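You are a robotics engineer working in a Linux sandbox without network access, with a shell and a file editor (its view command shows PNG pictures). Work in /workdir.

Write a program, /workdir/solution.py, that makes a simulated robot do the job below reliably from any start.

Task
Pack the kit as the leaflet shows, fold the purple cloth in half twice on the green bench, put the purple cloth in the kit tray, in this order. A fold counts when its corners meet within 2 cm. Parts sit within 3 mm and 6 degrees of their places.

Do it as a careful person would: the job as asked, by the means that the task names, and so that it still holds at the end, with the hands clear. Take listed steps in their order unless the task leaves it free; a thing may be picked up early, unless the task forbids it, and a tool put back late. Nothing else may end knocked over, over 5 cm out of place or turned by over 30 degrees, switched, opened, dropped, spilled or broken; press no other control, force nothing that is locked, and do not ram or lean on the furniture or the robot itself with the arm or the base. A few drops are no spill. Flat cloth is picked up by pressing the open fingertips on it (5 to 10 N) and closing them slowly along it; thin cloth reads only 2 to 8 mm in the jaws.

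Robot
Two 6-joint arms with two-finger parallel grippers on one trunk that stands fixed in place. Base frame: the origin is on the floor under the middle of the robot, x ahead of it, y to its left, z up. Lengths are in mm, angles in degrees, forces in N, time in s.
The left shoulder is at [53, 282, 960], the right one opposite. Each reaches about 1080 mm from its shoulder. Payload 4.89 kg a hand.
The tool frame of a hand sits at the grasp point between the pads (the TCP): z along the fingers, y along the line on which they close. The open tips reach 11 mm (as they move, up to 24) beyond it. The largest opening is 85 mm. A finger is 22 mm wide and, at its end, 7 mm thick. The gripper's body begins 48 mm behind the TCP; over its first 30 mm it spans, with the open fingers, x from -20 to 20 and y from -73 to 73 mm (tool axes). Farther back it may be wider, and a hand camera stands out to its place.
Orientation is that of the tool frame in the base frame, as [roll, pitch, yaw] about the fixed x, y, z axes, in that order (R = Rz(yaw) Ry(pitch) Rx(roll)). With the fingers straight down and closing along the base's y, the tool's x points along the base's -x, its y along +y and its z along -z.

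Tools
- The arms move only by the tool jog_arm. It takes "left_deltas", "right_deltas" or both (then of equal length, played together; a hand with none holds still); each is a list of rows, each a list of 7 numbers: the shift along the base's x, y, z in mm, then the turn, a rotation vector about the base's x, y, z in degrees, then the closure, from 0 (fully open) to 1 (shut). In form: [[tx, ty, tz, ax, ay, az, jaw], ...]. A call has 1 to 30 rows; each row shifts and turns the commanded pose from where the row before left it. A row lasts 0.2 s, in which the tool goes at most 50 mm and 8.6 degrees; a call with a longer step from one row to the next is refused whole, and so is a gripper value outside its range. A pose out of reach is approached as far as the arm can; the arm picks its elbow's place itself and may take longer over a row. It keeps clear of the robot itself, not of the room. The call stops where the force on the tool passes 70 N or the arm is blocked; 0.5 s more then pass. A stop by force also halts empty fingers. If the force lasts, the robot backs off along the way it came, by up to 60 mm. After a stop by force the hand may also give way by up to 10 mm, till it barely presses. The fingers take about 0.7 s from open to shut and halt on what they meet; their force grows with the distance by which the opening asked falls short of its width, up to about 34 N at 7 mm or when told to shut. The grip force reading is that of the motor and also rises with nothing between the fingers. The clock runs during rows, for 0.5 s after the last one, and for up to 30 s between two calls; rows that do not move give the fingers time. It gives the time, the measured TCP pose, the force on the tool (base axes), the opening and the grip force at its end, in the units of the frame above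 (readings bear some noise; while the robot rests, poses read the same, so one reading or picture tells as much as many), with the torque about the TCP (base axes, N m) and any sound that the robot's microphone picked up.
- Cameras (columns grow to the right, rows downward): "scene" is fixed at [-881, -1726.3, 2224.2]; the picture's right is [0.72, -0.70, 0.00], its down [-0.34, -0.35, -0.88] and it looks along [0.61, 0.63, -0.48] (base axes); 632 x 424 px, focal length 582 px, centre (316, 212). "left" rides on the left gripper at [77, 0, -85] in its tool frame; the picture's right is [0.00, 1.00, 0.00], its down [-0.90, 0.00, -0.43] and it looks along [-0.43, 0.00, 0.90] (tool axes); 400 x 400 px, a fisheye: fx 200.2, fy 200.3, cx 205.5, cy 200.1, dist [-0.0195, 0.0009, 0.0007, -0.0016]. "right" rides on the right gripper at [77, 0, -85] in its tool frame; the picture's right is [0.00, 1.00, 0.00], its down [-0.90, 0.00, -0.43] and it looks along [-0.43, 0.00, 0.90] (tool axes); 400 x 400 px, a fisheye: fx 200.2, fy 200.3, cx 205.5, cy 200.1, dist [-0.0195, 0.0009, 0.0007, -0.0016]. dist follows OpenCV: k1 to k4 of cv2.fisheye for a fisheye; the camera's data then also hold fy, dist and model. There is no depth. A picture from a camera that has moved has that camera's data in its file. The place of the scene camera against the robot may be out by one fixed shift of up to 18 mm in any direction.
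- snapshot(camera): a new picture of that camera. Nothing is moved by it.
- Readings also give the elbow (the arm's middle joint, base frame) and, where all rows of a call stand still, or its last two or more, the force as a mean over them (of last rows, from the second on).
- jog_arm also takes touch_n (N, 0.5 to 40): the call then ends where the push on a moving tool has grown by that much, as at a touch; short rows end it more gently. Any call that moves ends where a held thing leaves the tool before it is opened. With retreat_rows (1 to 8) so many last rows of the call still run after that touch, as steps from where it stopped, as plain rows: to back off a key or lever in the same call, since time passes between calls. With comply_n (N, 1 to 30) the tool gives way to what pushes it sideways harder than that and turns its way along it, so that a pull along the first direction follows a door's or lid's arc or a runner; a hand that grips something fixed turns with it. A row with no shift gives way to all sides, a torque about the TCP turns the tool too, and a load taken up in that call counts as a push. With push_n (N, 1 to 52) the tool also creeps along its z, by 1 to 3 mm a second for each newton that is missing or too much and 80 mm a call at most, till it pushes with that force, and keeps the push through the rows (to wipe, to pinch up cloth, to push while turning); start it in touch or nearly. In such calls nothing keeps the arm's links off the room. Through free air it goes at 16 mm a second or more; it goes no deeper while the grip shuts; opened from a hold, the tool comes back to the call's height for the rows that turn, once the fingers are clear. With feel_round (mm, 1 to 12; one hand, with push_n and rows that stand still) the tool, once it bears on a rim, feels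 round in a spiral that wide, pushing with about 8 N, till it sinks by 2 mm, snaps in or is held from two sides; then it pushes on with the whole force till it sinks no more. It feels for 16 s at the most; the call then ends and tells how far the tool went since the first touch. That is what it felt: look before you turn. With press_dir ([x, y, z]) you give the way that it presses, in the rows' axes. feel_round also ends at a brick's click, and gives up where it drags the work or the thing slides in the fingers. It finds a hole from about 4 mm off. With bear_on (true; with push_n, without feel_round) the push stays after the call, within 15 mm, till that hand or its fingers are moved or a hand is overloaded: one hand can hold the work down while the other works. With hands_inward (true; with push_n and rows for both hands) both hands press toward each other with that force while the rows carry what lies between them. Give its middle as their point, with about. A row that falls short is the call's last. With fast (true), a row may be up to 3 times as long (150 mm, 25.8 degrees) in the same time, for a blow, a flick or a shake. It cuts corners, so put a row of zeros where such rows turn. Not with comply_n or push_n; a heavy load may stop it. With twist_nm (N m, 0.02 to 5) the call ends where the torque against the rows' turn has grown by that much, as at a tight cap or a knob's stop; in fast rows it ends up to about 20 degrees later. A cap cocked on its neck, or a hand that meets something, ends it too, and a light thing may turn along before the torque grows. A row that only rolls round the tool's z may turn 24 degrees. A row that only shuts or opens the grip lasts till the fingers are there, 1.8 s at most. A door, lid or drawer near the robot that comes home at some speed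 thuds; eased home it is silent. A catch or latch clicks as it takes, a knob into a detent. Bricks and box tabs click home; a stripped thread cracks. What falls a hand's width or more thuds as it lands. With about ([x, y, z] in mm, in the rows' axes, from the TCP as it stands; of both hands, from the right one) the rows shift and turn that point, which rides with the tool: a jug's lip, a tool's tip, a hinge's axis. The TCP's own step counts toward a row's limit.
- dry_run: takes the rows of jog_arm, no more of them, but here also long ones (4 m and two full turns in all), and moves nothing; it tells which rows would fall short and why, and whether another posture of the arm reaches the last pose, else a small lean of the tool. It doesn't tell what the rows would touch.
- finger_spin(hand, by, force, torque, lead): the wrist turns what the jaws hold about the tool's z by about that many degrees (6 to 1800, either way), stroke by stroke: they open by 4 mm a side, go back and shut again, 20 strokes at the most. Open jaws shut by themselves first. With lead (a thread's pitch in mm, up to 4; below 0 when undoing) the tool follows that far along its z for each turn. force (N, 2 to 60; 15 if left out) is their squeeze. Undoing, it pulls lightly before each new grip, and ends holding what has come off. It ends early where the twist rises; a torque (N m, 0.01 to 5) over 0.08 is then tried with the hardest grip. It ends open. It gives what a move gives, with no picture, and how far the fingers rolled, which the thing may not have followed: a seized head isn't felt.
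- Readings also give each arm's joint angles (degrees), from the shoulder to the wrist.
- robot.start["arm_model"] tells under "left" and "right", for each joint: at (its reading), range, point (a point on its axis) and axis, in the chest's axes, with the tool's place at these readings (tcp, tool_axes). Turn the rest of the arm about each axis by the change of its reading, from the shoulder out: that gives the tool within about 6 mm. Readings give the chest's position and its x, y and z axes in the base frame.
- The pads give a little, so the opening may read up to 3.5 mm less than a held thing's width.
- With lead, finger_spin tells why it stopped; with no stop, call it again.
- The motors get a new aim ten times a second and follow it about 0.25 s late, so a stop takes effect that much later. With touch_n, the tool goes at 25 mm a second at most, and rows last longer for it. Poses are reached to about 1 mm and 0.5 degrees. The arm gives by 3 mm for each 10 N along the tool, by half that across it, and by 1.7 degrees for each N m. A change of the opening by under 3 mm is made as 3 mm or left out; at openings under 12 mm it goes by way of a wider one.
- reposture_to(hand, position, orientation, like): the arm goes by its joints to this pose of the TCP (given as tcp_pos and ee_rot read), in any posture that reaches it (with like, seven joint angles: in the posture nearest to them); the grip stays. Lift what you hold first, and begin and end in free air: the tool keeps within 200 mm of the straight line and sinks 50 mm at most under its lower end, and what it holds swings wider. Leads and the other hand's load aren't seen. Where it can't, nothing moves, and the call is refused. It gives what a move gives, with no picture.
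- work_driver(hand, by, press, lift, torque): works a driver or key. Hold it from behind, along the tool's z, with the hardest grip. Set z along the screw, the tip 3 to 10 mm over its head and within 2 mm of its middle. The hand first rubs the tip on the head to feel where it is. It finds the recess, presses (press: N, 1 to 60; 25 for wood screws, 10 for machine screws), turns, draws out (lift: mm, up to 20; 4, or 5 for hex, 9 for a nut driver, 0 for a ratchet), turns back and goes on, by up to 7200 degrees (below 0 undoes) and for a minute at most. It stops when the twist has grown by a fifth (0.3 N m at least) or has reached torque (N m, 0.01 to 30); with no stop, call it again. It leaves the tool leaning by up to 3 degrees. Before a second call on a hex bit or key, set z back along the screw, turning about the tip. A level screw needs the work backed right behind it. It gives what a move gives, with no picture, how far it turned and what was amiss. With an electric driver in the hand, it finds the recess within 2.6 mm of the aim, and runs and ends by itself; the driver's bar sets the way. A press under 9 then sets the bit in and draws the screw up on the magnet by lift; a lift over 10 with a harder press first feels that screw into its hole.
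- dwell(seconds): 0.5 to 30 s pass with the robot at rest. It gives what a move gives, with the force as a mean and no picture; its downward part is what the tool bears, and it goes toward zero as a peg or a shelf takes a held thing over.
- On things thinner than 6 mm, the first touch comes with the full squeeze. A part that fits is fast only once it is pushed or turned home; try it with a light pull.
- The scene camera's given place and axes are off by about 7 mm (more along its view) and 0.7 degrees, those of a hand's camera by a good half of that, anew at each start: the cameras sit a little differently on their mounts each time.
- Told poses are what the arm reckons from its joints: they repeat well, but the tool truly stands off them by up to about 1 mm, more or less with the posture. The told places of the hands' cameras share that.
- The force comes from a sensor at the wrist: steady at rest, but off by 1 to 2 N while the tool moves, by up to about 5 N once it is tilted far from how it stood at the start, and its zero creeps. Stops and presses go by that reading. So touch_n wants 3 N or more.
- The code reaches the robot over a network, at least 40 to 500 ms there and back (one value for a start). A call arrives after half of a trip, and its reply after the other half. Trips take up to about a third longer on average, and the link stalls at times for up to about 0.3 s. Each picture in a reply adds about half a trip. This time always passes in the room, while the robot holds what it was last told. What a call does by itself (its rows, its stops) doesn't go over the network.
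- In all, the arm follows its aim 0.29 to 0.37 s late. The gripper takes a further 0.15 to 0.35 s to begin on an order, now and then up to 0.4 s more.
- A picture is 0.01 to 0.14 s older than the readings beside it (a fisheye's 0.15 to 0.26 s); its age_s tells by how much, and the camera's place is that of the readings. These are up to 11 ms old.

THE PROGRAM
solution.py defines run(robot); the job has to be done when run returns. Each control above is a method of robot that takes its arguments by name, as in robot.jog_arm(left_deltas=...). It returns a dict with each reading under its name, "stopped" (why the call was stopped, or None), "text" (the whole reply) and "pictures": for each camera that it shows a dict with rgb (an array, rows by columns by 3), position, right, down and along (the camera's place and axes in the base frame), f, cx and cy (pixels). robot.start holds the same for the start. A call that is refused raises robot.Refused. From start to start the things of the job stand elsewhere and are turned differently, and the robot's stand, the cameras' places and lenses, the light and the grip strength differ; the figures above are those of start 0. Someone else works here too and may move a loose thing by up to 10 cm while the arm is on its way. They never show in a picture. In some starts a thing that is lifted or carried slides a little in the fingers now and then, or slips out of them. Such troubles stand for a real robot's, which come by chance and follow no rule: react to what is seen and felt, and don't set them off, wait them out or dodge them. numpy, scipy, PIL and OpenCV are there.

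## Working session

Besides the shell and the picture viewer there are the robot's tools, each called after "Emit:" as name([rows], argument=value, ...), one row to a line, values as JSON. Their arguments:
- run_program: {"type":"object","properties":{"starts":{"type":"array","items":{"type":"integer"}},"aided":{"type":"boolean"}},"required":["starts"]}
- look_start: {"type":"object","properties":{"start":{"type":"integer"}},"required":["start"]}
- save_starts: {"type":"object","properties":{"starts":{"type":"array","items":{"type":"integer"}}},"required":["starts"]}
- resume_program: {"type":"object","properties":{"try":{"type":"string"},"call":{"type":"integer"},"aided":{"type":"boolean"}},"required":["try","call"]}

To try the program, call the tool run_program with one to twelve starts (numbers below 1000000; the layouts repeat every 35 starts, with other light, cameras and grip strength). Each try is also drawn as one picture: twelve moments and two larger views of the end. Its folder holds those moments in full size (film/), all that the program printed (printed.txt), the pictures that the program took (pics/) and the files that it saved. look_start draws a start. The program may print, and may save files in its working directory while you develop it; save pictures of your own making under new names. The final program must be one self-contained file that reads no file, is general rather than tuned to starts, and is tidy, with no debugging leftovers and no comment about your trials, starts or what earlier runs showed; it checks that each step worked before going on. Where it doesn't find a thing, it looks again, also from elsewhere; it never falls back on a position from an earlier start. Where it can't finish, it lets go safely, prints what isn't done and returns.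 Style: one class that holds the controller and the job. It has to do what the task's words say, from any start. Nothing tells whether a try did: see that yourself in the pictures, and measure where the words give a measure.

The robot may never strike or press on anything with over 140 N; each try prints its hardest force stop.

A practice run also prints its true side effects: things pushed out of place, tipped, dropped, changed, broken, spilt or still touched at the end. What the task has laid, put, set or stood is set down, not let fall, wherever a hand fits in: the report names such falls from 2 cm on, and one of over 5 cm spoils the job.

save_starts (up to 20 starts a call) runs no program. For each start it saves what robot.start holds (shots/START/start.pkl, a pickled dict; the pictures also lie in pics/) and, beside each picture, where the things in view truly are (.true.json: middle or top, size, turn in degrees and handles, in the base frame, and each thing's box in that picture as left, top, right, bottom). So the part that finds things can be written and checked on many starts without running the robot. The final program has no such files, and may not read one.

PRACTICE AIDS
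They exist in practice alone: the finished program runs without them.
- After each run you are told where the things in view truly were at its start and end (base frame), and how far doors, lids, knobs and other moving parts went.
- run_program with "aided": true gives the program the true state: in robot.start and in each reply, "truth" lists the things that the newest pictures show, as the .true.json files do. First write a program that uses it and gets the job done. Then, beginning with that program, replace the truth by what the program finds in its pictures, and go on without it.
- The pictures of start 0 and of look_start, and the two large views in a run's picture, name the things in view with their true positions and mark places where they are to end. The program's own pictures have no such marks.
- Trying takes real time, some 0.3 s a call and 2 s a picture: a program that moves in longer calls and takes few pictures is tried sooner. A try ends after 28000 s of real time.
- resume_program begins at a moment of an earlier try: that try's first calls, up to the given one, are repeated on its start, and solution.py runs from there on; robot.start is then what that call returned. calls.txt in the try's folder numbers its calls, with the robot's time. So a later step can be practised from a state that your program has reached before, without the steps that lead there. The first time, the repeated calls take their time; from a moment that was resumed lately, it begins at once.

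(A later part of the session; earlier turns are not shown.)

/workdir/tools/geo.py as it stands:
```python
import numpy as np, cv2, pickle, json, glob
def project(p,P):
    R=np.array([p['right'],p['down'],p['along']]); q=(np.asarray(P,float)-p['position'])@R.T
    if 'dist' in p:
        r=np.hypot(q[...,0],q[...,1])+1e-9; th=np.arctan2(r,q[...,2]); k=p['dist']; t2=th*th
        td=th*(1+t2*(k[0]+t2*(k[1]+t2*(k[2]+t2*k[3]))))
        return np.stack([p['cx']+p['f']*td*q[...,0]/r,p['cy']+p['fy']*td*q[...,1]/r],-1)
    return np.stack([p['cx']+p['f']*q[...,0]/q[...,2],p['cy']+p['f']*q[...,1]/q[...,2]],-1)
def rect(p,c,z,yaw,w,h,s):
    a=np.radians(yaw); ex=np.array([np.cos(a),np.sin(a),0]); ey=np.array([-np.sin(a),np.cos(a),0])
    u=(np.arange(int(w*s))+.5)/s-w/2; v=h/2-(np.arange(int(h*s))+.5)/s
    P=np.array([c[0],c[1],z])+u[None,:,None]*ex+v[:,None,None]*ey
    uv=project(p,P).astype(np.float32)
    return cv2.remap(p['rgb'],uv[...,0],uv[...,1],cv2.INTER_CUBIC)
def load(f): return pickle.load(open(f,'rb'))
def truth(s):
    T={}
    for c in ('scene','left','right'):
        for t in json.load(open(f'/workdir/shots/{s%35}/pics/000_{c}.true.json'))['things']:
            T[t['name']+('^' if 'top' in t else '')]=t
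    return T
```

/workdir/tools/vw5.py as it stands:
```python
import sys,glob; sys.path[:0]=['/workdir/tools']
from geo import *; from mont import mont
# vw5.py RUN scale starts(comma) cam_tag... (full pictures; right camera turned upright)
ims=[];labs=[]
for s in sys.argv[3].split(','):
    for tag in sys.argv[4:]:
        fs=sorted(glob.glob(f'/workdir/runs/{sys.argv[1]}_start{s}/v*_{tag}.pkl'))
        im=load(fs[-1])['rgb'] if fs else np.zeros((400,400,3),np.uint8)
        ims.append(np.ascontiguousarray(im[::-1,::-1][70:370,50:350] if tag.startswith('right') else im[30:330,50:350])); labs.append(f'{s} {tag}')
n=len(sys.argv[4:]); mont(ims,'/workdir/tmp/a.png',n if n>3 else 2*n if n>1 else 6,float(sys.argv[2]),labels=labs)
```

```bash
cd /workdir && cat src/p4_survey.py src/p5_kit.py src/p9_run.py src/dbg.py build.sh
```

```text
    # ------------------------------------------------------------------ the tray, the parts, the leaflet

    def find_row(self, view):
        """The rack's five holes, or the tubes in them, in a row; None if not all of them show."""
        middle = view.origin[:2] + view.axes[2, :2] * 100
        points = self.find_holes(view, middle, 340)
        if any(part.seated and part.kind == "tube" for part in self.parts):
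            points += [xy for xy, _ in self.find_tops(view, "tube", TRAY_FLOOR, middle, 340)]
        for first, last in combinations(points, 2):
            if abs(np.linalg.norm(last - first) / np.ptp(SLOTS_U) - 1) < 0.1:
                row = np.linspace(first, last, 5)
                misses = np.linalg.norm(row[:, None] - np.array(points), axis=-1)
                if misses.min(1).max() < 4:
                    return np.array(points)[misses.argmin(1)]
        return None

    def compartment_side(self, view, row):
        """The side of the row on which the tray goes on for the longer way: 1 left, -1 right, 0 unclear."""
        along = unit(row[-1] - row[0])
        across = np.array([-along[1], along[0]])
        wood = np.median(warmth(self.sample(view, at((row[1:] + row[:-1])[None] / 2, RACK_TOP))))

        def wooden(us, side):
            spots = row[2] + np.array(us)[:, None, None] * along + side * np.arange(115, 180, 8)[:, None] * across
            return np.mean(warmth(self.sample(view, at(spots, TRAY_RIM))) > wood - 0.35)

        left, right = (wooden((-90, -45, 0, 45, 90), side) - wooden((-130, 130), side) for side in (1, -1))
        return np.sign(left - right) if max(left, right) > 0.7 and abs(left - right) > 0.25 else 0

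    def set_tray(self, middle, yaw):
        self.tray_middle, self.tray_axes = np.asarray(middle), heading(np.array([yaw, yaw + 90]))

    def find_tray(self, hand):
        """Looks over the bench till the rack shows; gives the view and the row of holes in it."""
        axes = attitude(50, 25, True) if hand == "right" else attitude(-10, 10)
        places = [(790, 40, 1040), (700, 120, 1040), (830, 150, 1040), (720, -80, 1040), (850, -40, 1000)]
        if self.tray_middle is not None:
            places.insert(0, (*self.tray_middle - [10, 30 if hand == "right" else -30], 1020))
        for place in places:
            view = self.look_from(hand, place, axes)
            row = self.find_row(view)
            side = 0 if row is None else self.compartment_side(view, row)
            if side:
                row = row[::-1] if side > 0 else row
                yaw = bearing(row[-1] - row[0])
                self.set_tray(row.mean(0) - KINDS["tube"]["row_v"] * heading(yaw + 90), yaw)
                return view, row
        raise Failure("the kit tray is not to be seen")

    def calibrate(self, hand):
        """Finds how the hand's camera sits on its mount, from views of the rack from several sides."""
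        if hand == "right":
            sides = [((-10, -40, 950), attitude(100, 30, True)), ((-20, -30, 950), attitude(45, 42, True)),
                     ((-60, 30, 990), attitude(60, 10, True))]
        else:
            sides = [((-10, 110, 970), attitude(-90, 10)), ((-110, 40, 960), attitude(-10, 10)),
                     ((-70, -40, 1000), attitude(35, 0))]
        sights = [self.find_tray(hand)]
        for offset, axes in sides * 2:
            view = self.look_from(hand, at(self.slot_place("tube", 2), 0) + offset, axes)
            row = self.find_row(view)
            if row is not None and (row[-1] - row[0]) @ self.tray_axes[0] < 0:
                row = row[::-1]
            if row is not None and np.linalg.norm(row[2] - sights[0][1][2]) < 14:
                sights.append((view, row))
            else:
                again = self.find_tray(hand)
                if np.linalg.norm(again[1][2] - sights[0][1][2]) > 4:       # the tray has been moved
                    sights = [again]
            if len(sights) == 4:
                break
        rays = [(at(row, self.row_levels()) - view.origin) @ view.axes.T for view, row in sights]

        def misfit(x):
            self.set_tray(x[6:8], x[8])
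            misses = [x[:6] / [4, 4, 7, 0.4, 0.4, 0.4]]
            for (view, _), ray in zip(sights, rays):
                origin, axes = self.remount(view.origin, view.axes, x[:6])
                ray = ray @ axes
                seen = origin[:2] + ray[:, :2] * ((self.row_levels() - origin[2]) / ray[:, 2])[:, None]
                off = seen - self.slot_place("tube", np.arange(5))
                misses += [off.mean(0) / 0.4, (off - off.mean(0)).ravel() / 0.25]
            return np.concatenate(misses)

        start = np.r_[np.zeros(6), self.tray_middle, bearing(self.tray_axes[0])]
        found = least_squares(misfit, start, loss="soft_l1").x
        self.set_tray(found[6:8], found[8])
        self.mount[hand] = self.mount[hand] + found[:6]

    def row_levels(self):
        """The level of what shows in each slot of the tubes' row: the hole's rim or a tube's top."""
        levels = np.full(5, RACK_TOP)
        for part in self.parts:
            if part.seated and part.kind == "tube":
                levels[part.slot] = part.top
        return levels

    def track_tray(self, view, near):
        """Corrects the tray's place from the holes and parts that show around a point of it."""
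        marks = [("hole", self.slot_place("tube", slot), RACK_TOP, 1.0)
                 for slot in np.flatnonzero(self.row_levels() == RACK_TOP)]
        marks += [(part.kind, self.slot_place(part.kind, part.slot), part.top, 0.1)
                  for part in self.parts if part.seated]
        pairs = [(xy, self.fit_circle(view, kind, xy, z), trust / (1 + (np.linalg.norm(xy - near) / 80) ** 2))
                 for kind, xy, z, trust in marks]
        pairs = [pair for pair in pairs if pair[1] is not None]
        if len(pairs) < 2:
            return False
        expected, seen, weight = (np.array(column) for column in zip(*pairs))
        was, now = np.average(expected, 0, weight), np.average(seen, 0, weight)
        a, b = expected - was, seen - now
        angle = np.arctan2(weight @ (a[:, 0] * b[:, 1] - a[:, 1] * b[:, 0]), weight @ (a * b).sum(1) + 600)
        spin = turn(UP, np.degrees(angle))[:2, :2]
        if np.average(np.linalg.norm(a @ spin.T - b, axis=1), weights=weight) > 1.5:
            return False
        self.set_tray(now + spin @ (self.tray_middle - was), bearing(self.tray_axes[0]) + np.degrees(angle))
        for part in self.parts:
            if part.seated:
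                part.xy = self.slot_place(part.kind, part.slot)
        return True

    def standing_parts(self, view, foot=BENCH):
        """The parts that stand upright on a level, well inside the view."""
        middle = view.origin[:2] + view.axes[2, :2] * 60
        found = [Part(kind, colour, xy, foot) for kind in KINDS
                 for xy, colour in self.find_tops(view, kind, foot, middle, 1.15 * (view.origin[2] - foot))]

        def is_side_of(part, other):
            body = (view.origin[:2] - other.xy) * other.height / (view.origin[2] - foot)
            share = np.clip((part.xy - other.xy) @ body / (body @ body + 1e-6), 0, 1)
            return (part.kind == "tube" and (share > 0 or other.kind == "spool")
                    and np.linalg.norm(other.xy + share * body - part.xy) < other.radius + 3)

        def on_level(part):
            return (np.abs(self.tray_axes @ (part.xy - self.tray_middle)) < TRAY_HALF).all() == (foot > BENCH)

        return [part for part in found if on_level(part)
                and np.linalg.norm(part.xy - view.origin[:2]) < 1.1 * (view.origin[2] - part.top)
                and not any(other is not part and is_side_of(part, other) for other in found)]

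    def survey(self):
        """Looks over the bench's right end from one place after another.

        After each look it yields the view and the parts that two views so far agree on.
        """
        once, twice = [], []
        for place, toward in (((760, -190, 1060), 25), ((790, -290, 1010), 80), ((720, -90, 1010), 40),
                              ((870, -190, 1010), 35), ((660, -260, 1010), 25), ((780, -420, 1010), 60),
                              ((840, -300, 990), 25), ((840, -90, 990), 60), ((680, -150, 990), 90)):
            view = self.look_from("right", place, attitude(toward, 25, True))
            seen = self.standing_parts(view)
            for part in seen:
                if any(self.alike(part, other) and np.linalg.norm(part.xy - other.xy) < 6 for other in once):
                    twice = [other for other in twice if not self.alike(part, other)
                             and np.linalg.norm(part.xy - other.xy) > 20] + [part]
            once += seen
            yield view, twice

    def find_parts(self):
        """Finds the five spools and the five tubes; gives the views that it took."""
        views = []
        for view, parts in self.survey():
            views.append(view)
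            if all(sum(part.kind == kind for part in parts) == 5 for kind in KINDS):
                self.parts = parts
                return views
        raise Failure("five spools and five tubes are not to be seen")

    def find_again(self, part):
        """Looks for a part that is not where it was, and notes where the other loose ones are now."""
        for _, parts in self.survey():
            found = False
            for seen in parts:
                known = min((other for other in self.parts if other.kind == seen.kind),
                            key=lambda other: self.colour_gap(seen, other))
                if not known.seated:
                    known.xy, known.foot = seen.xy, seen.foot
                    found |= known is part
            if found:
                return
        raise Failure(f"a {part.kind} is lost")

    @staticmethod
    def colour_gap(part, other):
        return np.linalg.norm((part.colour - other.colour) * [1, 0.6, 0.8])

    def alike(self, part, other):
        return part.kind == other.kind and self.colour_gap(part, other) < 0.33

    def find_drawing(self, view):
        """The leaflet's drawing of the kit from above: its place, and its colours by kind and slot."""
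        lean = np.radians(LEAFLET_LEAN)
        right, up = np.array([0.0, -1.0, 0.0]), np.array([np.sin(lean), 0.0, np.cos(lean)])
        corner = np.array([(self.leaflet_foot or 980) - 40 * np.tan(lean), view.origin[1] + 330, BENCH - 40])

        def in_room(pixels):
            return corner + pixels[..., :1] * right + pixels[..., 1:] * up

        page = self.sample(view, in_room(np.stack(np.meshgrid(np.arange(660.0), np.arange(380.0)), -1)))
        warm = cv2.GaussianBlur(warmth(page), (0, 0), 1)
        light = page.min(-1)
        brown = (warm - np.median(warm[light >= np.percentile(light, 85)]) > 0.24) & (page.max(-1) > 35)
        brown = cv2.morphologyEx(brown.astype(np.uint8), cv2.MORPH_OPEN, np.ones((3, 3)))
        for outline in cv2.findContours(brown, cv2.RETR_EXTERNAL, cv2.CHAIN_APPROX_SIMPLE)[0]:
            hull = cv2.convexHull(outline)
            middle, size, angle = cv2.minAreaRect(hull)
            if not (50 < min(size) < 130 and abs(max(size) / min(size) - 1.3) < 0.2
                    and cv2.contourArea(hull) > 0.88 * size[0] * size[1]):
                continue
            box = cv2.boxPoints((middle, size, angle))
            box = hull[np.linalg.norm(hull[:, 0] - box[:, None], axis=-1).argmin(1), 0].astype(np.float32)
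            for start in range(4):
                corners = np.roll(box, start, 0)
                if np.linalg.norm(corners[1] - corners[0]) > np.linalg.norm(corners[2] - corners[1]):
                    continue
                to_page = cv2.getPerspectiveTransform(
                    np.float32(TRAY_HALF * [[-1, -1], [1, -1], [1, 1], [-1, 1]]), corners)

                def dots(v, radius, warp=to_page):
                    spots = np.c_[SLOTS_U, np.full(5, v)][:, None] + radius * heading(np.arange(0, 360, 20))
                    return np.median(self.sample(view, in_room(cv2.perspectiveTransform(spots, warp))), 1)

                rack, tubes = dots(79, 4), dots(KINDS["tube"]["row_v"], 3)
                spools = dots(KINDS["spool"]["row_v"], 10)
                if (np.ptp(chroma(rack), axis=0).max() < 0.2
                        and np.linalg.norm(chroma(tubes) - chroma(rack), axis=1).min() > 0.2):
                    ray = in_room(np.array(middle)) - view.origin
                    place = view.origin + ray * (BENCH + 56 - view.origin[2]) / ray[2]
                    return place, {"tube": np.c_[chroma(tubes), np.zeros(5)],
                                   "spool": np.c_[chroma(spools), np.log(spools.mean(1) / rack.mean(1))]}
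        return None

    def read_leaflet(self, views):
        """Gives each part its slot, by the colours in the leaflet's drawing of the kit from above."""
        sights = [sight for sight in map(self.find_drawing, views) if sight]
        place = sights[0][0] if sights else np.array([1000.0, -170.0, BENCH + 56])
        for offset in ((-125, -20, 170), (-130, -70, 170), (-130, 40, 180), (-190, -130, 230), (-190, 110, 230)):
            sight = self.find_drawing(self.look_from("right", place + offset, attitude(25, 55, True)))
            if sight is None:
                continue
            self.leaflet_foot = sight[0][0] - 56 * np.tan(np.radians(LEAFLET_LEAN))
            agreement = []
            for kind, drawn in sight[1].items():
                parts = [part for part in self.parts if part.kind == kind]
                drawn, real = (c - c.mean(0) for c in (drawn, np.array([part.colour for part in parts])))
                likeness = real @ drawn.T / np.linalg.norm(real) / np.linalg.norm(drawn)
                rows, slots = linear_sum_assignment(likeness, maximize=True)
                agreement.append(likeness[rows, slots].sum())
                for part, slot in zip(parts, slots):
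                    part.slot = int(slot)
            self.dbg = agreement
            if min(agreement) > 0.85:
                return
        raise Failure("the leaflet cannot be read")

    # ------------------------------------------------------------------ packing the kit

    def park(self, hand):
        if hand == "left":
            self.go(hand, [600, 520, 1030], attitude(0, 0), 85)
        else:
            self.go(hand, [600, -150, 960], attitude(50, 20, True), 85)

    def rise(self, hand, level):
        here = self.pose(hand)[0]
        return here[2] >= level or self.go(hand, at(here, level), step=30)

    def spot_part(self, view, part, radius):
        """The middle of a part's top if it shows within some distance of where it should be."""
        for xy, colour in self.find_tops(view, part.kind, part.foot, part.xy, radius + 20):
            seen = Part(part.kind, colour, xy)
            known = min((other for other in self.parts if other.kind == part.kind),
                        key=lambda other: self.colour_gap(seen, other))
            if known is part and np.linalg.norm(xy - part.xy) < radius:
                return xy
        return None

    def take(self, hand, part, axes, grip):
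        """Closes the fingers on a standing part and lifts it; False if it is not there."""
        def tcp(above=0.0):
            return at(part.xy, part.top + above) - axes @ grip

        opening = 2 * (part.radius + JAW_PLAY)
        self.rise(hand, CARRY + 30)
        self.go(hand, at(tcp(), CARRY + 35), axes, opening + 20)
        xy = self.spot_part(self.look(hand), part, 12)
        if xy is None:
            return False
        part.xy = xy
        self.go(hand, tcp(28), axes, opening, rows=3)
        xy = self.spot_part(self.look(hand), part, 5)
        if xy is None:
            return False
        part.xy = xy
        self.go(hand, tcp(28), axes)
        if not self.go(hand, tcp(), axes, step=5, touch_n=6):
            self.rise(hand, CARRY + 30)
            return False
        self.settle(hand, tcp(), axes)
        self.go(hand, gap=0)
        if abs(self.reading[hand + "_finger_gap"] - 2 * part.radius) > 4:
            self.go(hand, gap=opening)
            self.rise(hand, CARRY + 30)
            return False
        return self.go(hand, tcp(CARRY - part.foot), step=25)

    def holds(self, hand, part):
        return self.reading[hand + "_finger_gap"] > 2 * part.radius - 6

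    def insert(self, hand, part, axes, grip):
        """Stands the held part on its peg or in its hole and lets go; False if it is lost on the way."""
        seat = KINDS[part.kind]["seat"]
        behind = heading(bearing(axes[:, 2]))
        for distance in (85, 120, 60):
            self.go(hand, at(self.slot_place("tube", part.slot) - distance * behind, CARRY + part.height)
                    - axes @ grip, axes, step=35)
            view = self.look(hand)
            if not self.holds(hand, part):
                return False
            if self.track_tray(view, self.slot_place(part.kind, part.slot)):
                break
            self.find_tray(hand)
        else:
            raise Failure("the rack is not to be made out")
        here, turned = self.pose(hand)
        top = here + turned @ grip
        xy = self.fit_circle(view, part.kind, top, top[2])
        self.dbg = None if xy is None else (xy - top[:2]).round(1)
        if xy is not None:
            grip = turned.T @ (at(xy, top[2]) - here)

        def tcp(foot):
            return at(self.slot_place(part.kind, part.slot), foot + part.height) - axes @ grip

        entry = (PEG_TOP if part.kind == "spool" else RACK_TOP) + 5
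        self.play({hand: (tcp(CARRY), axes, None)}, {hand: (tcp(entry), axes, None)}, step=20)
        self.settle(hand, tcp(entry), axes)
        self.go(hand, tcp(seat - 3), axes, step=3, touch_n=5)
        self.note("down", hand, self.pose(hand)[0] - tcp(seat))
        if self.pose(hand)[0][2] > tcp(seat + 4)[2] and self.holds(hand, part):
            self.go(hand, rows=10, push_n=8, press_dir=[0, 0, -1], feel_round=4)
            self.note("felt", hand, self.pose(hand)[0] - tcp(seat))
        self.go(hand, gap=2 * (part.radius + JAW_PLAY))
        self.go(hand, self.pose(hand)[0] + 55 * UP, step=20)
        return True

    def is_seated(self, hand, part):
        """Checks by sight that the part stands in its slot, and notes that."""
        placed = Part(part.kind, part.colour, self.slot_place(part.kind, part.slot), KINDS[part.kind]["seat"])
        xy = self.fit_circle(self.look(hand), part.kind, placed.xy, placed.top)
        self.note("seated", hand, None if xy is None else self.tray_axes @ (xy - placed.xy))
        if xy is not None and np.linalg.norm(xy - placed.xy) < 3.5:
            part.xy, part.foot, part.seated = placed.xy, placed.foot, True
        return part.seated

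    def pack_part(self, part):
        for _ in range(5):
            plan = self.plan_transfer("right", part, self.slot_place(part.kind, part.slot), KINDS[part.kind]["seat"])
            if plan is None:
                print("no plan")
                return
            take, put, grip = plan
            if self.take("right", part, take, grip) and self.insert("right", part, put, grip) \
                    and self.is_seated("right", part):
                return
            self.go("right", gap=85)
            self.find_again(part)
        raise Failure(f"a {part.kind} does not go into its place")

    def pack_kit(self):
        self.play({"left": ([600, 520, 1030], None, None), "right": ([700, -220, 1000], attitude(-70, 0), None)},
                  {"right": ([720, -100, 980], attitude(50, 25, True), None)})
        self.calibrate("right")
        self.read_leaflet(self.find_parts())
        for kind in KINDS:
            for part in sorted((part for part in self.parts if part.kind == kind),
                               key=lambda part: -self.slot_place(kind, part.slot)[1]):
                self.pack_part(part)
        self.park("right")

    def work(self):
        self.pack_kit()


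def run(robot):
    KitPacker(robot).work()


import pickle, traceback
class Spy:
    def __init__(s, robot): s.r = robot; s.start = robot.start; s.Refused = robot.Refused; s.truth = {}; s.n = 0; s.calls = 0; s.take(robot.start)
    def take(s, r):
        for t in r.get('truth') or []:
            s.truth[t['name'] + ('^' if 'top' in t else '')] = t
    def __getattr__(s, k):
        f = getattr(s.r, k)
        def g(**kw):
            r = f(**kw); s.take(r); s.last = r; s.calls += 1
            if r.get('stopped') and 'as much as was asked' not in r['stopped']: print(f'   #{s.calls} STOP', r['stopped'][:150])
            if any('reach' in x for x in r): print(f'   #{s.calls} REACH')
            if k == 'jog_arm':
                for x in r:
                    if 'sound' in x or 'heard' in x or 'microph' in x: print(f'   #{s.calls}', x, str(r[x])[:80])
            return r
        return g
class Dev(KitPacker):
    def look(s, hand):
        v = super().look(hand); r = s.robot; r.n += 1
        import sys
        fr = sys._getframe(1); fr = fr.f_back if fr.f_code.co_name == 'look_from' else fr
        d = dict(v.lens); d.update(cam=hand, tag=fr.f_code.co_name, truth=r.last.get('truth'), mount=s.mount[hand], call=r.calls,
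                                   read={k: x for k, x in s.reading.items() if k not in ('pictures', 'truth', 'text', 'arm_model')})
        pickle.dump(d, open(f'v{r.n:03d}_{hand}_{d["tag"]}.pkl', 'wb'))
        return v
    def note(s, tag, hand, v):
        print(tag, None if v is None else np.round(v, 1).tolist(), *([s.dbg, s.reading[hand + '_finger_gap']] if tag == 'down' else []), end='\n' if tag == 'seated' else ' ')
    def calibrate(s, hand):
        super().calibrate(hand); t = s.robot.truth.get('kit tray')
        print('cal', hand, s.mount[hand].round(1), t and ((s.tray_middle - t['centre'][:2]).round(1), round(bearing(s.tray_axes[0]) - t['yaw'], 1)))
    def pack_part(s, part):
        print(f'#{s.robot.calls} {part.kind[0]}{part.slot}', end=' '); super().pack_part(part)
    def find_again(s, part):
        print('AGAIN', s.robot.n, end=' '); super().find_again(part); print(part.xy.round(), end=' ')
def run(robot):
    d = Dev(Spy(robot))
    try: d.work()
    except Exception: print(traceback.format_exc()[-700:])
#!/bin/bash
cd /workdir; cat src/p[0-9]*.py > solution.py; for f in "$@"; do cat $f >> solution.py; done; python -m py_compile solution.py && wc -l solution.py
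```

```bash
cd /workdir && ls runs | tail -8; for s in 21 22 10 14 6 25; do echo "== $s"; cat runs/037_start$s/printed.txt; done; python tools/vw5.py 037 0.9 21,22,10,14 right_under left_took right_laid left_f2
```

```text
036_start25
036_start6
037_start10
037_start14
037_start21
037_start22
037_start25
037_start6
== 21
lean 20 bite [5, 7] [-113, -113, 106, 108] [2.0, 1.6]
   f1 [3, 8, -1] [6, 6, 1]
  spun [-8, 2] [-6, 6]  over [10, 3, -12] [-7, 5, 0] at [4, 65, -67] [-6, 62, -55]
REACH ['right hand out of reach, approached as far as the arm can']
  took [2.0, 2.0] [[-1, 1, -2], [0, -2, 0]]  took [-3, 2, -9] [-7, 5, 0] in tool [17, 1, 0] [7, 0, 1]
  arc [3, -3, 13] [-4, 2, 0] Fy [0, 0, 1] far moved [-4, 8, 0]
   laid 36 a [1, 5, 8, -13] l [-1, 3, 1, -4] z [34, 0, 0, 29] 0.26
   F [[0, -1, 1], [-1, 0, -1]] far moved [8, -1, 0] j6 148.3
   f2 17 a [2, 3, 6, -10] l [3, -1, -3, 2] 0.27
   oh55 227 a [20, 36, 14, -70] l [101, -111, -79, 89] z [-740, -740, -721, -740] 0.44
    corner x -4 want 75
   oh65 230 a [19, 36, 14, -68] l [100, -112, -80, 93] z [-740, -740, -721, -740] 0.44
    corner x -3 want 65
STOP stopped in row 1 (left hand): the held thing left the tool; the commanded pose is now the 
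STOP stopped in row 1 (left hand): the held thing left the tool; the commanded pose is now the 
   oh72 230 a [19, 36, 14, -68] l [100, -112, -80, 93] z [-740, -740, -721, -740] 0.44
    corner x -3 want 58
== 22
lean 16 bite [11, 13] [-117, -116, 103, 106] [2.0, 2.0]
   f1 [5, 14, -1] [23, 13, 0]
  spun [-15, 5] [-14, 21]  over [6, 6, -16] [-14, 21, 0] at [3, 71, -71] [-3, 65, -55]
REACH ['right hand out of reach, approached as far as the arm can']
STOP stopped in row 15 (left hand): the force on the tool changed by as much as was asked; the 
  took [1.6, 0.8] [[-6, 0, 5], [2, 4, 0]]  took [23, 8, -15] [-13, 21, 0] in tool [28, 29, 41] [21, 4, 31]
STOP stopped in row 9 (right hand): the held thing left the tool; the commanded pose is now the
  arc [-35, 55, -200] [-13, 21, 0] Fy [0, 1, 0] far moved [1, -1, 0]
   laid 214 a [-140, 44, 57, 40] l [-28, 33, 12, -17] z [-73, 0, 0, 23] 0.34
   F [[-2, 0, 3], [0, 2, 0]] far moved [6, 1, 0] j6 149.7
   f2 213 a [-133, 48, 61, 23] l [-21, 34, 13, -26] z [-82, 0, 0, 39] 0.35
== 10
lean 14 bite [9, 3] [-116, -114, 110, 108] [1.7, 1.7]
   f1 [5, 5, -1] [4, 4, 1]
  spun [-6, 4] [-4, 4]  over [7, 9, -7] [-2, 4, 0] at [4, 70, -67] [-3, 61, -60]
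REACH ['right hand out of reach, approached as far as the arm can']
STOP stopped in row 16 (left hand): the force on the tool changed by as much as was asked; the 
  took [1.7, 1.3] [[-2, -1, 2], [3, 0, 0]]  took [26, 9, -4] [-1, 4, 0] in tool [25, 28, 40] [29, 3, 31]
  arc [-48, -27, -127] [1, 3, -1] Fy [0, 0, 0] far moved [0, 0, 0]
   laid 120 a [-83, 23, 22, 37] l [-18, 15, 13, -10] z [21, 0, 1, 14] 0.26
   F [[-1, 1, 1], [2, -1, 1]] far moved [1, 0, 0] j6 150.6
   f2 122 a [-82, 22, 21, 39] l [-6, 8, 8, -10] z [12, 0, 1, 0] 0.27
== 14
lean 18 bite [12, 1] [-113, -114, 113, 102] [1.6, 1.6]
   f1 [-14, 1, 0] [-19, -1, 0]
  spun [-1, -15] [0, -19]  over [14, -15, -5] [0, -20, 0] at [5, 59, -66] [-9, 74, -61]
REACH ['right hand out of reach, approached as far as the arm can']
STOP stopped in row 20 (left hand): the force on the tool changed by as much as was asked; the 
  took [1.6, 0.0] [[-3, -2, -14], [-1, 1, -10]]  took [31, -13, -5] [1, -21, 0] in tool [19, 16, 36] [22, 0, 6]
  arc [-70, -37, -184] [2, -22, 0] Fy [1, 1, 1] far moved [-8, 2, 0]
   laid 202 a [-142, 46, 46, 50] l [-44, 7, 29, 8] z [4, 0, 0, 27] 0.34
   F [[0, 0, -1], [0, -1, -1]] far moved [2, 0, 0] j6 148.6
   f2 205 a [-142, 45, 44, 54] l [-47, 7, 30, 11] z [-1, 0, 0, 6] 0.34
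== 6
lean 34 bite [9, 1] [-116, -113, 112, 107] [1.7, 1.7]
   f1 [6, 4, -1] [-4, 3, 0]
  spun [-5, 5] [-3, -4]  over [16, 8, -8] [-3, -4, 0] at [12, 68, -67] [-4, 60, -59]
REACH ['right hand out of reach, approached as far as the arm can']
  took [1.9, 1.9] [[-1, -1, 1], [-4, -1, 3]]  took [7, -8, -4] [-2, -3, 0] in tool [13, 1, 8] [11, 0, -3]
  arc [5, -12, 0] [0, -3, -1] Fy [-4, -2, -1] far moved [4, -1, 0]
   laid 40 a [-4, 8, 10, -14] l [-6, 1, 4, 2] z [27, 0, 1, 32] 0.26
   F [[0, -5, 3], [-2, 4, -1]] far moved [15, -4, 0] j6 153.8
   f2 14 a [3, 1, 3, -8] l [-2, -2, 1, 4] z [10, 0, 1, 3] 0.27
== 25
lean 32 bite [34, 5] [-126, -113, 108, 92] [1.6, 1.6]
   f1 [41, -18, 0] [0, -17, -2]
  spun [16, 42] [17, 1]  over [2, 43, 10] [17, 2, -2] at [7, 80, -64] [5, 37, -74]
REACH ['right hand out of reach, approached as far as the arm can']
  took [1.6, 0.0] [[-1, 0, 0], [1, 2, 0]]  took [-6, 8, 4] [17, 2, -2] in tool [4, -1, 14] [6, 0, 24]
  arc [-4, 8, 8] [15, 2, -2] Fy [0, 0, 0] far moved [-6, 3, 0]
   laid 32 a [-4, 12, -2, -6] l [-4, 9, 8, -13] z [22, 0, 1, 13] 0.26
   F [[-1, 0, 0], [-1, 2, 0]] far moved [2, -2, 0] j6 153.4
   f2 47 a [-19, 17, 2, 0] l [24, -6, -8, -10] 0.3
```

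View /workdir/tmp/a.png

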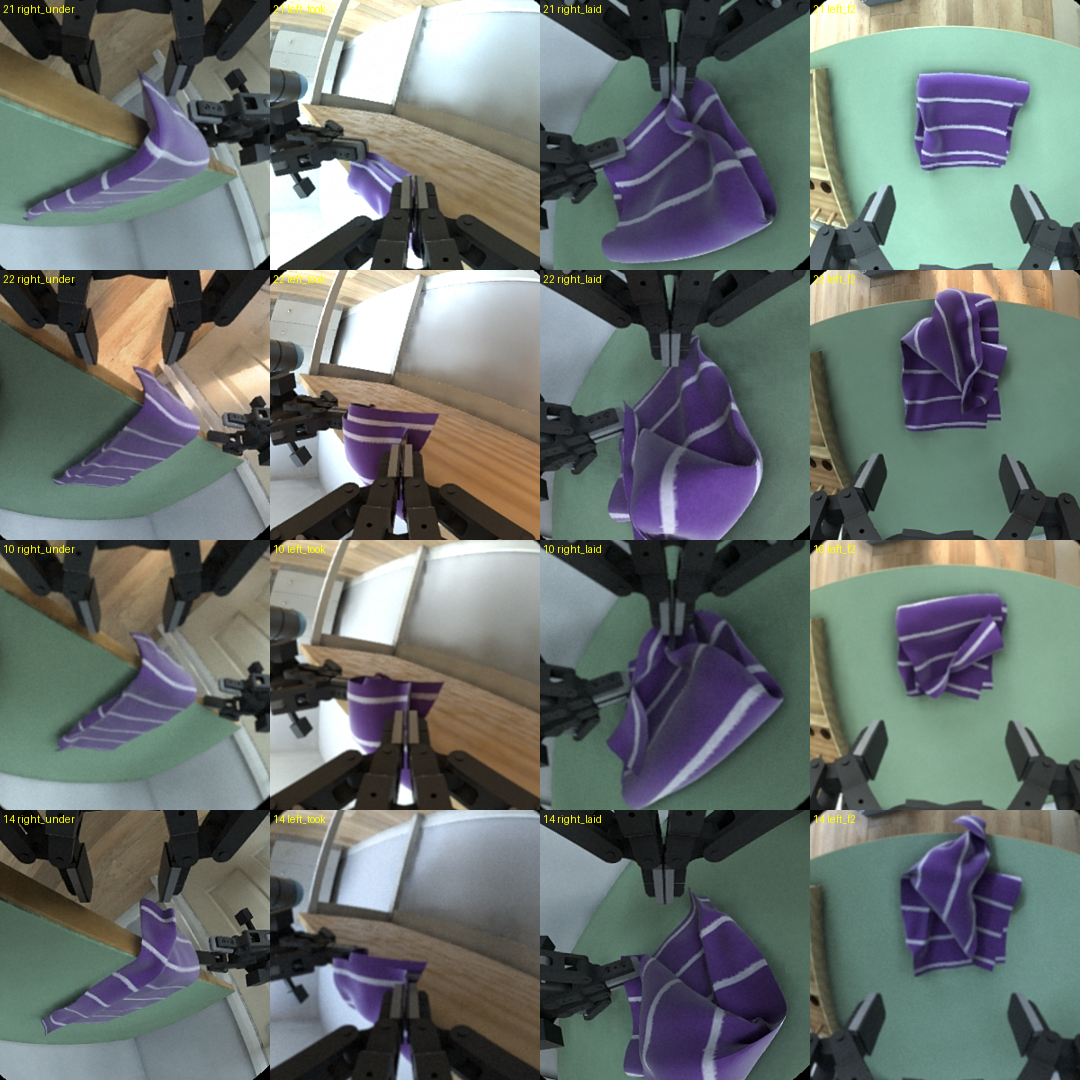

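```bash
cd /workdir && ls runs/*/v*under*.pkl | awk -F/ '{print $2}' | cut -c1-3 | uniq -c; grep -l "held" runs/03*/printed.txt | head -20; for f in $(grep -l "'\?held" runs/0[23]*/printed.txt | head -8); do echo $f; grep -v STOP $f | tail -6 | cut -c1-170; done
```

```text
     12 030
      2 032
     10 034
      2 035
      6 036
      6 037
runs/030_start1/printed.txt
runs/030_start10/printed.txt
runs/030_start21/printed.txt
runs/030_start22/printed.txt
runs/031_start21/printed.txt
runs/032_start21/printed.txt
runs/037_start21/printed.txt
runs/037_start22/printed.txt
runs/024_start19/printed.txt
#126 s4 down [-0.3, -0.1, 30.8] [1.1 0.2] 33.6 felt [-0.2, -0.1, 0.1] seated [-0.0, 0.3]
#152 t0 down [0.5, 0.4, 0.4] [ 1.5 -1.7] 24.0 seated [-0.3, -1.5]
#177 t1 down [-0.2, 0.3, 18.0] [-0.4 -0.4] 23.7 felt [-0.2, 0.4, 0.6] seated [0.8, 0.8]
felt [-0.9, 1.6, 0.4] seated [-0.7, -0.0]
felt [-0.4, 0.6, 0.3] seated [-0.2, -0.6]
#277 t4 down [0.1, 0.2, 0.9] None 24.0 seated [0.2, 0.4]
runs/024_start25/printed.txt
#124 s4 down [-0.3, -0.7, 30.4] [2.  1.1] 33.9 felt [-0.9, -0.0, 0.2] seated [-0.1, 0.4]
#150 t0 down [-0.2, 0.3, 0.2] [1.3 0.4] 23.8 seated [0.6, 1.2]
#175 t1 down [0.2, -0.0, -0.3] [ 1.  -0.7] 24.2 seated [-0.2, 1.8]
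#200 t2 down [-0.3, -0.1, -0.3] [ 1.  -0.3] 24.2 seated [0.6, 1.6]
#225 t3 down [0.6, -0.2, 0.2] [ 1.7 -1. ] 23.8 seated [0.1, 1.5]
felt [0.3, -0.4, -0.6] seated [0.7, 2.8]
runs/027_start19/printed.txt
lean 46 bite [11, 7] [-117, -122, 115, 106] [2.1, 1.2]
   f1 [5, 6, -1] [-8, 6, 0]
   g,f,bias,inn 85 16 3 30 bite2 N,F [-4, -12] [77, -81, -83, 72] 38.1
   hang2 19 x [0, -3, 11, -7] y [2, 0, -4, 2] z [33, 38, 38, 43] 0.12
   lay0 31 x [4, -6, 2, 0] y [12, 8, -20, 0] z [0, 0, 0, 2] 0.24
   f2 31 x [4, -7, 1, 1] y [11, 8, -20, 1] z [0, 0, 0, 2] 0.26
runs/029_start1/printed.txt
   carry 44 y 14 22 size [155, 149] gap 8.4
   got 23 x [7, -2, -3, -2] y [8, -4, -11, 7] z [2, 11, 10, 2] 0.25
   hang3 141 x [7, -5, 4, -5] y [21, 9, -50, 21] z [123, 116, 5, 126] 0.17
   laid3 112 x [23, 2, -43, 18] y [-22, -24, 68, -22] z [9, 7, 5, 7] 0.18
   f3 120 x [27, 0, -46, 19] y [-26, -20, 70, -24] z [10, 14, 5, 5] 0.2
   in tray [-4, 14] 782.0
runs/030_start1/printed.txt
REACH ['left hand out of reach, approached as far as the arm can']
   took 12.8 [0.5, -1.4, 2.2]
   bite 0 far [0, 2, 0] held [-240, -2, -26]
   laid 251 x [123, -114, -127, 117] y [-1, 1, -3, 3] z [0, -26, -24, 1] 0.51
REACH ['left hand out of reach, approached as far as the arm can']
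   f2 251 x [123, -114, -127, 117] y [-1, 1, -3, 3] z [0, -26, -24, 1] 0.51
runs/030_start10/printed.txt
REACH ['left hand out of reach, approached as far as the arm can']
   took 43.9 [0.3, -2.7, 3.1]
   bite 6 far [0, 4, 0] held [-246, -4, -24]
   laid 252 x [126, -120, -126, 120] y [0, -4, 0, 3] z [0, -24, -23, 1] 0.51
REACH ['left hand out of reach, approached as far as the arm can']
   f2 252 x [126, -120, -126, 120] y [0, -4, 0, 3] z [0, -24, -23, 1] 0.51
runs/030_start21/printed.txt
REACH ['left hand out of reach, approached as far as the arm can']
   took 44.1 [-3.6, 0.4, -2.3]
   bite 6 far [0, 3, 0] held [-246, -3, -24]
   laid 254 x [127, -119, -126, 119] y [0, -3, 0, 3] z [0, -24, -24, 1] 0.5
REACH ['left hand out of reach, approached as far as the arm can']
   f2 254 x [127, -119, -126, 119] y [0, -3, 0, 3] z [0, -24, -25, 1] 0.5
runs/030_start22/printed.txt
REACH ['left hand out of reach, approached as far as the arm can']
   took 43.9 [-6.3, 1.1, 3.6]
   bite 5 far [0, 4, 0] held [-246, -4, -24]
   laid 251 x [125, -121, -125, 120] y [0, -3, -1, 4] z [0, -24, -23, 1] 0.5
REACH ['left hand out of reach, approached as far as the arm can']
   f2 251 x [125, -121, -125, 120] y [0, -3, -1, 4] z [0, -24, -23, 1] 0.5
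```

```bash
cd /workdir && cat tools/kin.py tmp/k2.py tmp/k3.py; cat tools/geo.py tools/mont.py
```

```text
import numpy as np, pickle
from scipy.spatial.transform import Rotation as Rot
from scipy.optimize import least_squares
S=pickle.load(open('/workdir/shots/0/start.pkl','rb'))
J=[0,1,3,4,5,6]
def fk(h,q):
    m=S['arm_model'][h]; p=np.array(m['tcp'],float); R=np.array(m['tool_axes'],float).T
    for k,i in reversed(list(enumerate(J))):
        a=np.array(m['axis'][i]); o=np.array(m['point'][i]); T=Rot.from_rotvec(a/np.linalg.norm(a)*(q[k]-m['at'][i]),degrees=True).as_matrix()
        p=o+T@(p-o); R=T@R
    return p+[0,0,960],R
def home(h): return np.array(S['arm_model'][h]['at'])[J]
def ikn(h,p,R,q0):
    def r(q):
        a,b=fk(h,q); return np.r_[a-p,300*Rot.from_matrix(b@R.T).as_rotvec()]
    s=least_squares(r,q0,method='lm'); return s.x,np.linalg.norm(s.fun)
def follow(h,poses,q=None):
    q=home(h) if q is None else q; out=[]
    for p,R in poses:
        p0,R0=fk(h,q); w=Rot.from_matrix(R@R0.T).as_rotvec(); n=int(max(np.linalg.norm(w)/.25,np.linalg.norm(p-p0)/60))+1
        for t in np.linspace(0,1,n+1)[1:]: q,e=ikn(h,p0+(p-p0)*t,Rot.from_rotvec(w*t).as_matrix()@R0,q)
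        out.append((q.copy(),e))
    return out
def turn(a,d): return Rot.from_rotvec(np.asarray(a,float)*d,degrees=True).as_matrix()
def att(toward,lean,roll=0): return turn([0,0,1],toward)@turn([0,-1,0],lean)@turn([0,0,1],roll)@np.diag([-1.,1,-1])
import sys; sys.path[:0]=['/workdir/tools']
from kin import *
def shape(g):
    half=g/2
    blocks=[(11,half,half+7,-15,23),(14,half+5,half+22,-30,-18),(18,half,half+30,-48,-32),(20,0,62+11*g/85,-78,-48),(42,0,45,-160,-80),(60,0,60,-290,-170)]
    P=[]
    for k,(w,i,o,b,f) in enumerate(blocks):
        if k<4: P+=[[x,s*y,z] for s in(-1,1) for x in(-w,0,w) for y in np.linspace(i,o,8) for z in np.linspace(b,f,6)]
        else: P+=[[o*np.cos(a),o*np.sin(a),z] for a in np.arange(0,6.28,.2) for z in np.linspace(b,f,12)]
    return np.array(P)
def room(br,lean,roll,g,x,z):
    R=att(br,lean,180-roll); P=np.array([x,0,z])+(shape(g)-[0,0,24])@R.T
    d=np.stack([-P[:,0],np.abs(P[:,2]-727.5)-12.5],1); return np.where((d>0).all(1),np.linalg.norm(d,axis=1),d.max(1)).min()
if __name__=='__main__':
  print('check',room(45,55,0,46,-4,685),room(45,60,25,46,-5,686))
  for br,x in((50,2),(55,3),(60,5),(70,5),(80,2)):
    for lean in(60,70,80,88):
        print(br,lean,[max([z for z in range(600,712) if room(br,lean,r,46,x,z)>3],default=0) for r in(0,12,25,35)])
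import sys; sys.path[:0]=['/workdir/tools','/workdir/tmp']
from kin import *; from k2 import room
for br,lean,r,x in((62,85,8,5),(65,88,8,5),(60,82,12,5),(65,86,0,5)):
  print(br,lean,r,'zmax',max([z for z in range(600,712) if room(br,lean,r,46,x,z)>3],default=0))
  for E,y in ((592,280),(642,360)):
    for h,sg in (('left',-1),('right',1)):
        r0=0 if h=='left' else 180
        ps=[(np.array([600,-sg*300,1000.]),att(0,0,r0/2)),(np.array([E-50,y-sg*150,850.]),att(sg*br,30,r0-sg*r))]
        for back in (90,0):
            R=att(sg*br,lean,r0-sg*r); ps.append((np.array([E+x,y-sg*40,690.])-R[:,2]*(24+back),R))
        print('  ',E,h,*[(q.round().astype(int).tolist(),round(e)) for q,e in follow(h,ps)[2:]])
import numpy as np, cv2, pickle, json, glob
def project(p,P):
    R=np.array([p['right'],p['down'],p['along']]); q=(np.asarray(P,float)-p['position'])@R.T
    if 'dist' in p:
        r=np.hypot(q[...,0],q[...,1])+1e-9; th=np.arctan2(r,q[...,2]); k=p['dist']; t2=th*th
        td=th*(1+t2*(k[0]+t2*(k[1]+t2*(k[2]+t2*k[3]))))
        return np.stack([p['cx']+p['f']*td*q[...,0]/r,p['cy']+p['fy']*td*q[...,1]/r],-1)
    return np.stack([p['cx']+p['f']*q[...,0]/q[...,2],p['cy']+p['f']*q[...,1]/q[...,2]],-1)
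def rect(p,c,z,yaw,w,h,s):
    a=np.radians(yaw); ex=np.array([np.cos(a),np.sin(a),0]); ey=np.array([-np.sin(a),np.cos(a),0])
    u=(np.arange(int(w*s))+.5)/s-w/2; v=h/2-(np.arange(int(h*s))+.5)/s
    P=np.array([c[0],c[1],z])+u[None,:,None]*ex+v[:,None,None]*ey
    uv=project(p,P).astype(np.float32)
    return cv2.remap(p['rgb'],uv[...,0],uv[...,1],cv2.INTER_CUBIC)
def load(f): return pickle.load(open(f,'rb'))
def truth(s):
    T={}
    for c in ('scene','left','right'):
        for t in json.load(open(f'/workdir/shots/{s%35}/pics/000_{c}.true.json'))['things']:
            T[t['name']+('^' if 'top' in t else '')]=t
    return T
import sys
from PIL import Image, ImageDraw
def mont(files,out,cols,scale=1,crop=None,labels=None):
    ims=[Image.open(f).convert('RGB') if isinstance(f,str) else Image.fromarray(f) for f in files]
    if crop: ims=[i.crop(crop) for i in ims]
    if scale!=1: ims=[i.resize((int(i.width*scale),int(i.height*scale)),Image.BICUBIC) for i in ims]
    w=max(i.width for i in ims);h=max(i.height for i in ims)
    rows=(len(ims)+cols-1)//cols
    M=Image.new('RGB',(w*cols,h*rows))
    for k,i in enumerate(ims):
        lab=labels[k] if labels else (files[k][-32:] if isinstance(files[k],str) else str(k))
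        d=ImageDraw.Draw(i); d.text((3,3),str(lab),fill=(255,255,0))
        M.paste(i,(k%cols*w,k//cols*h))
    M.save(out)
if __name__=='__main__':
    mont(sys.argv[4:],sys.argv[1],int(sys.argv[2]),float(sys.argv[3]))
```

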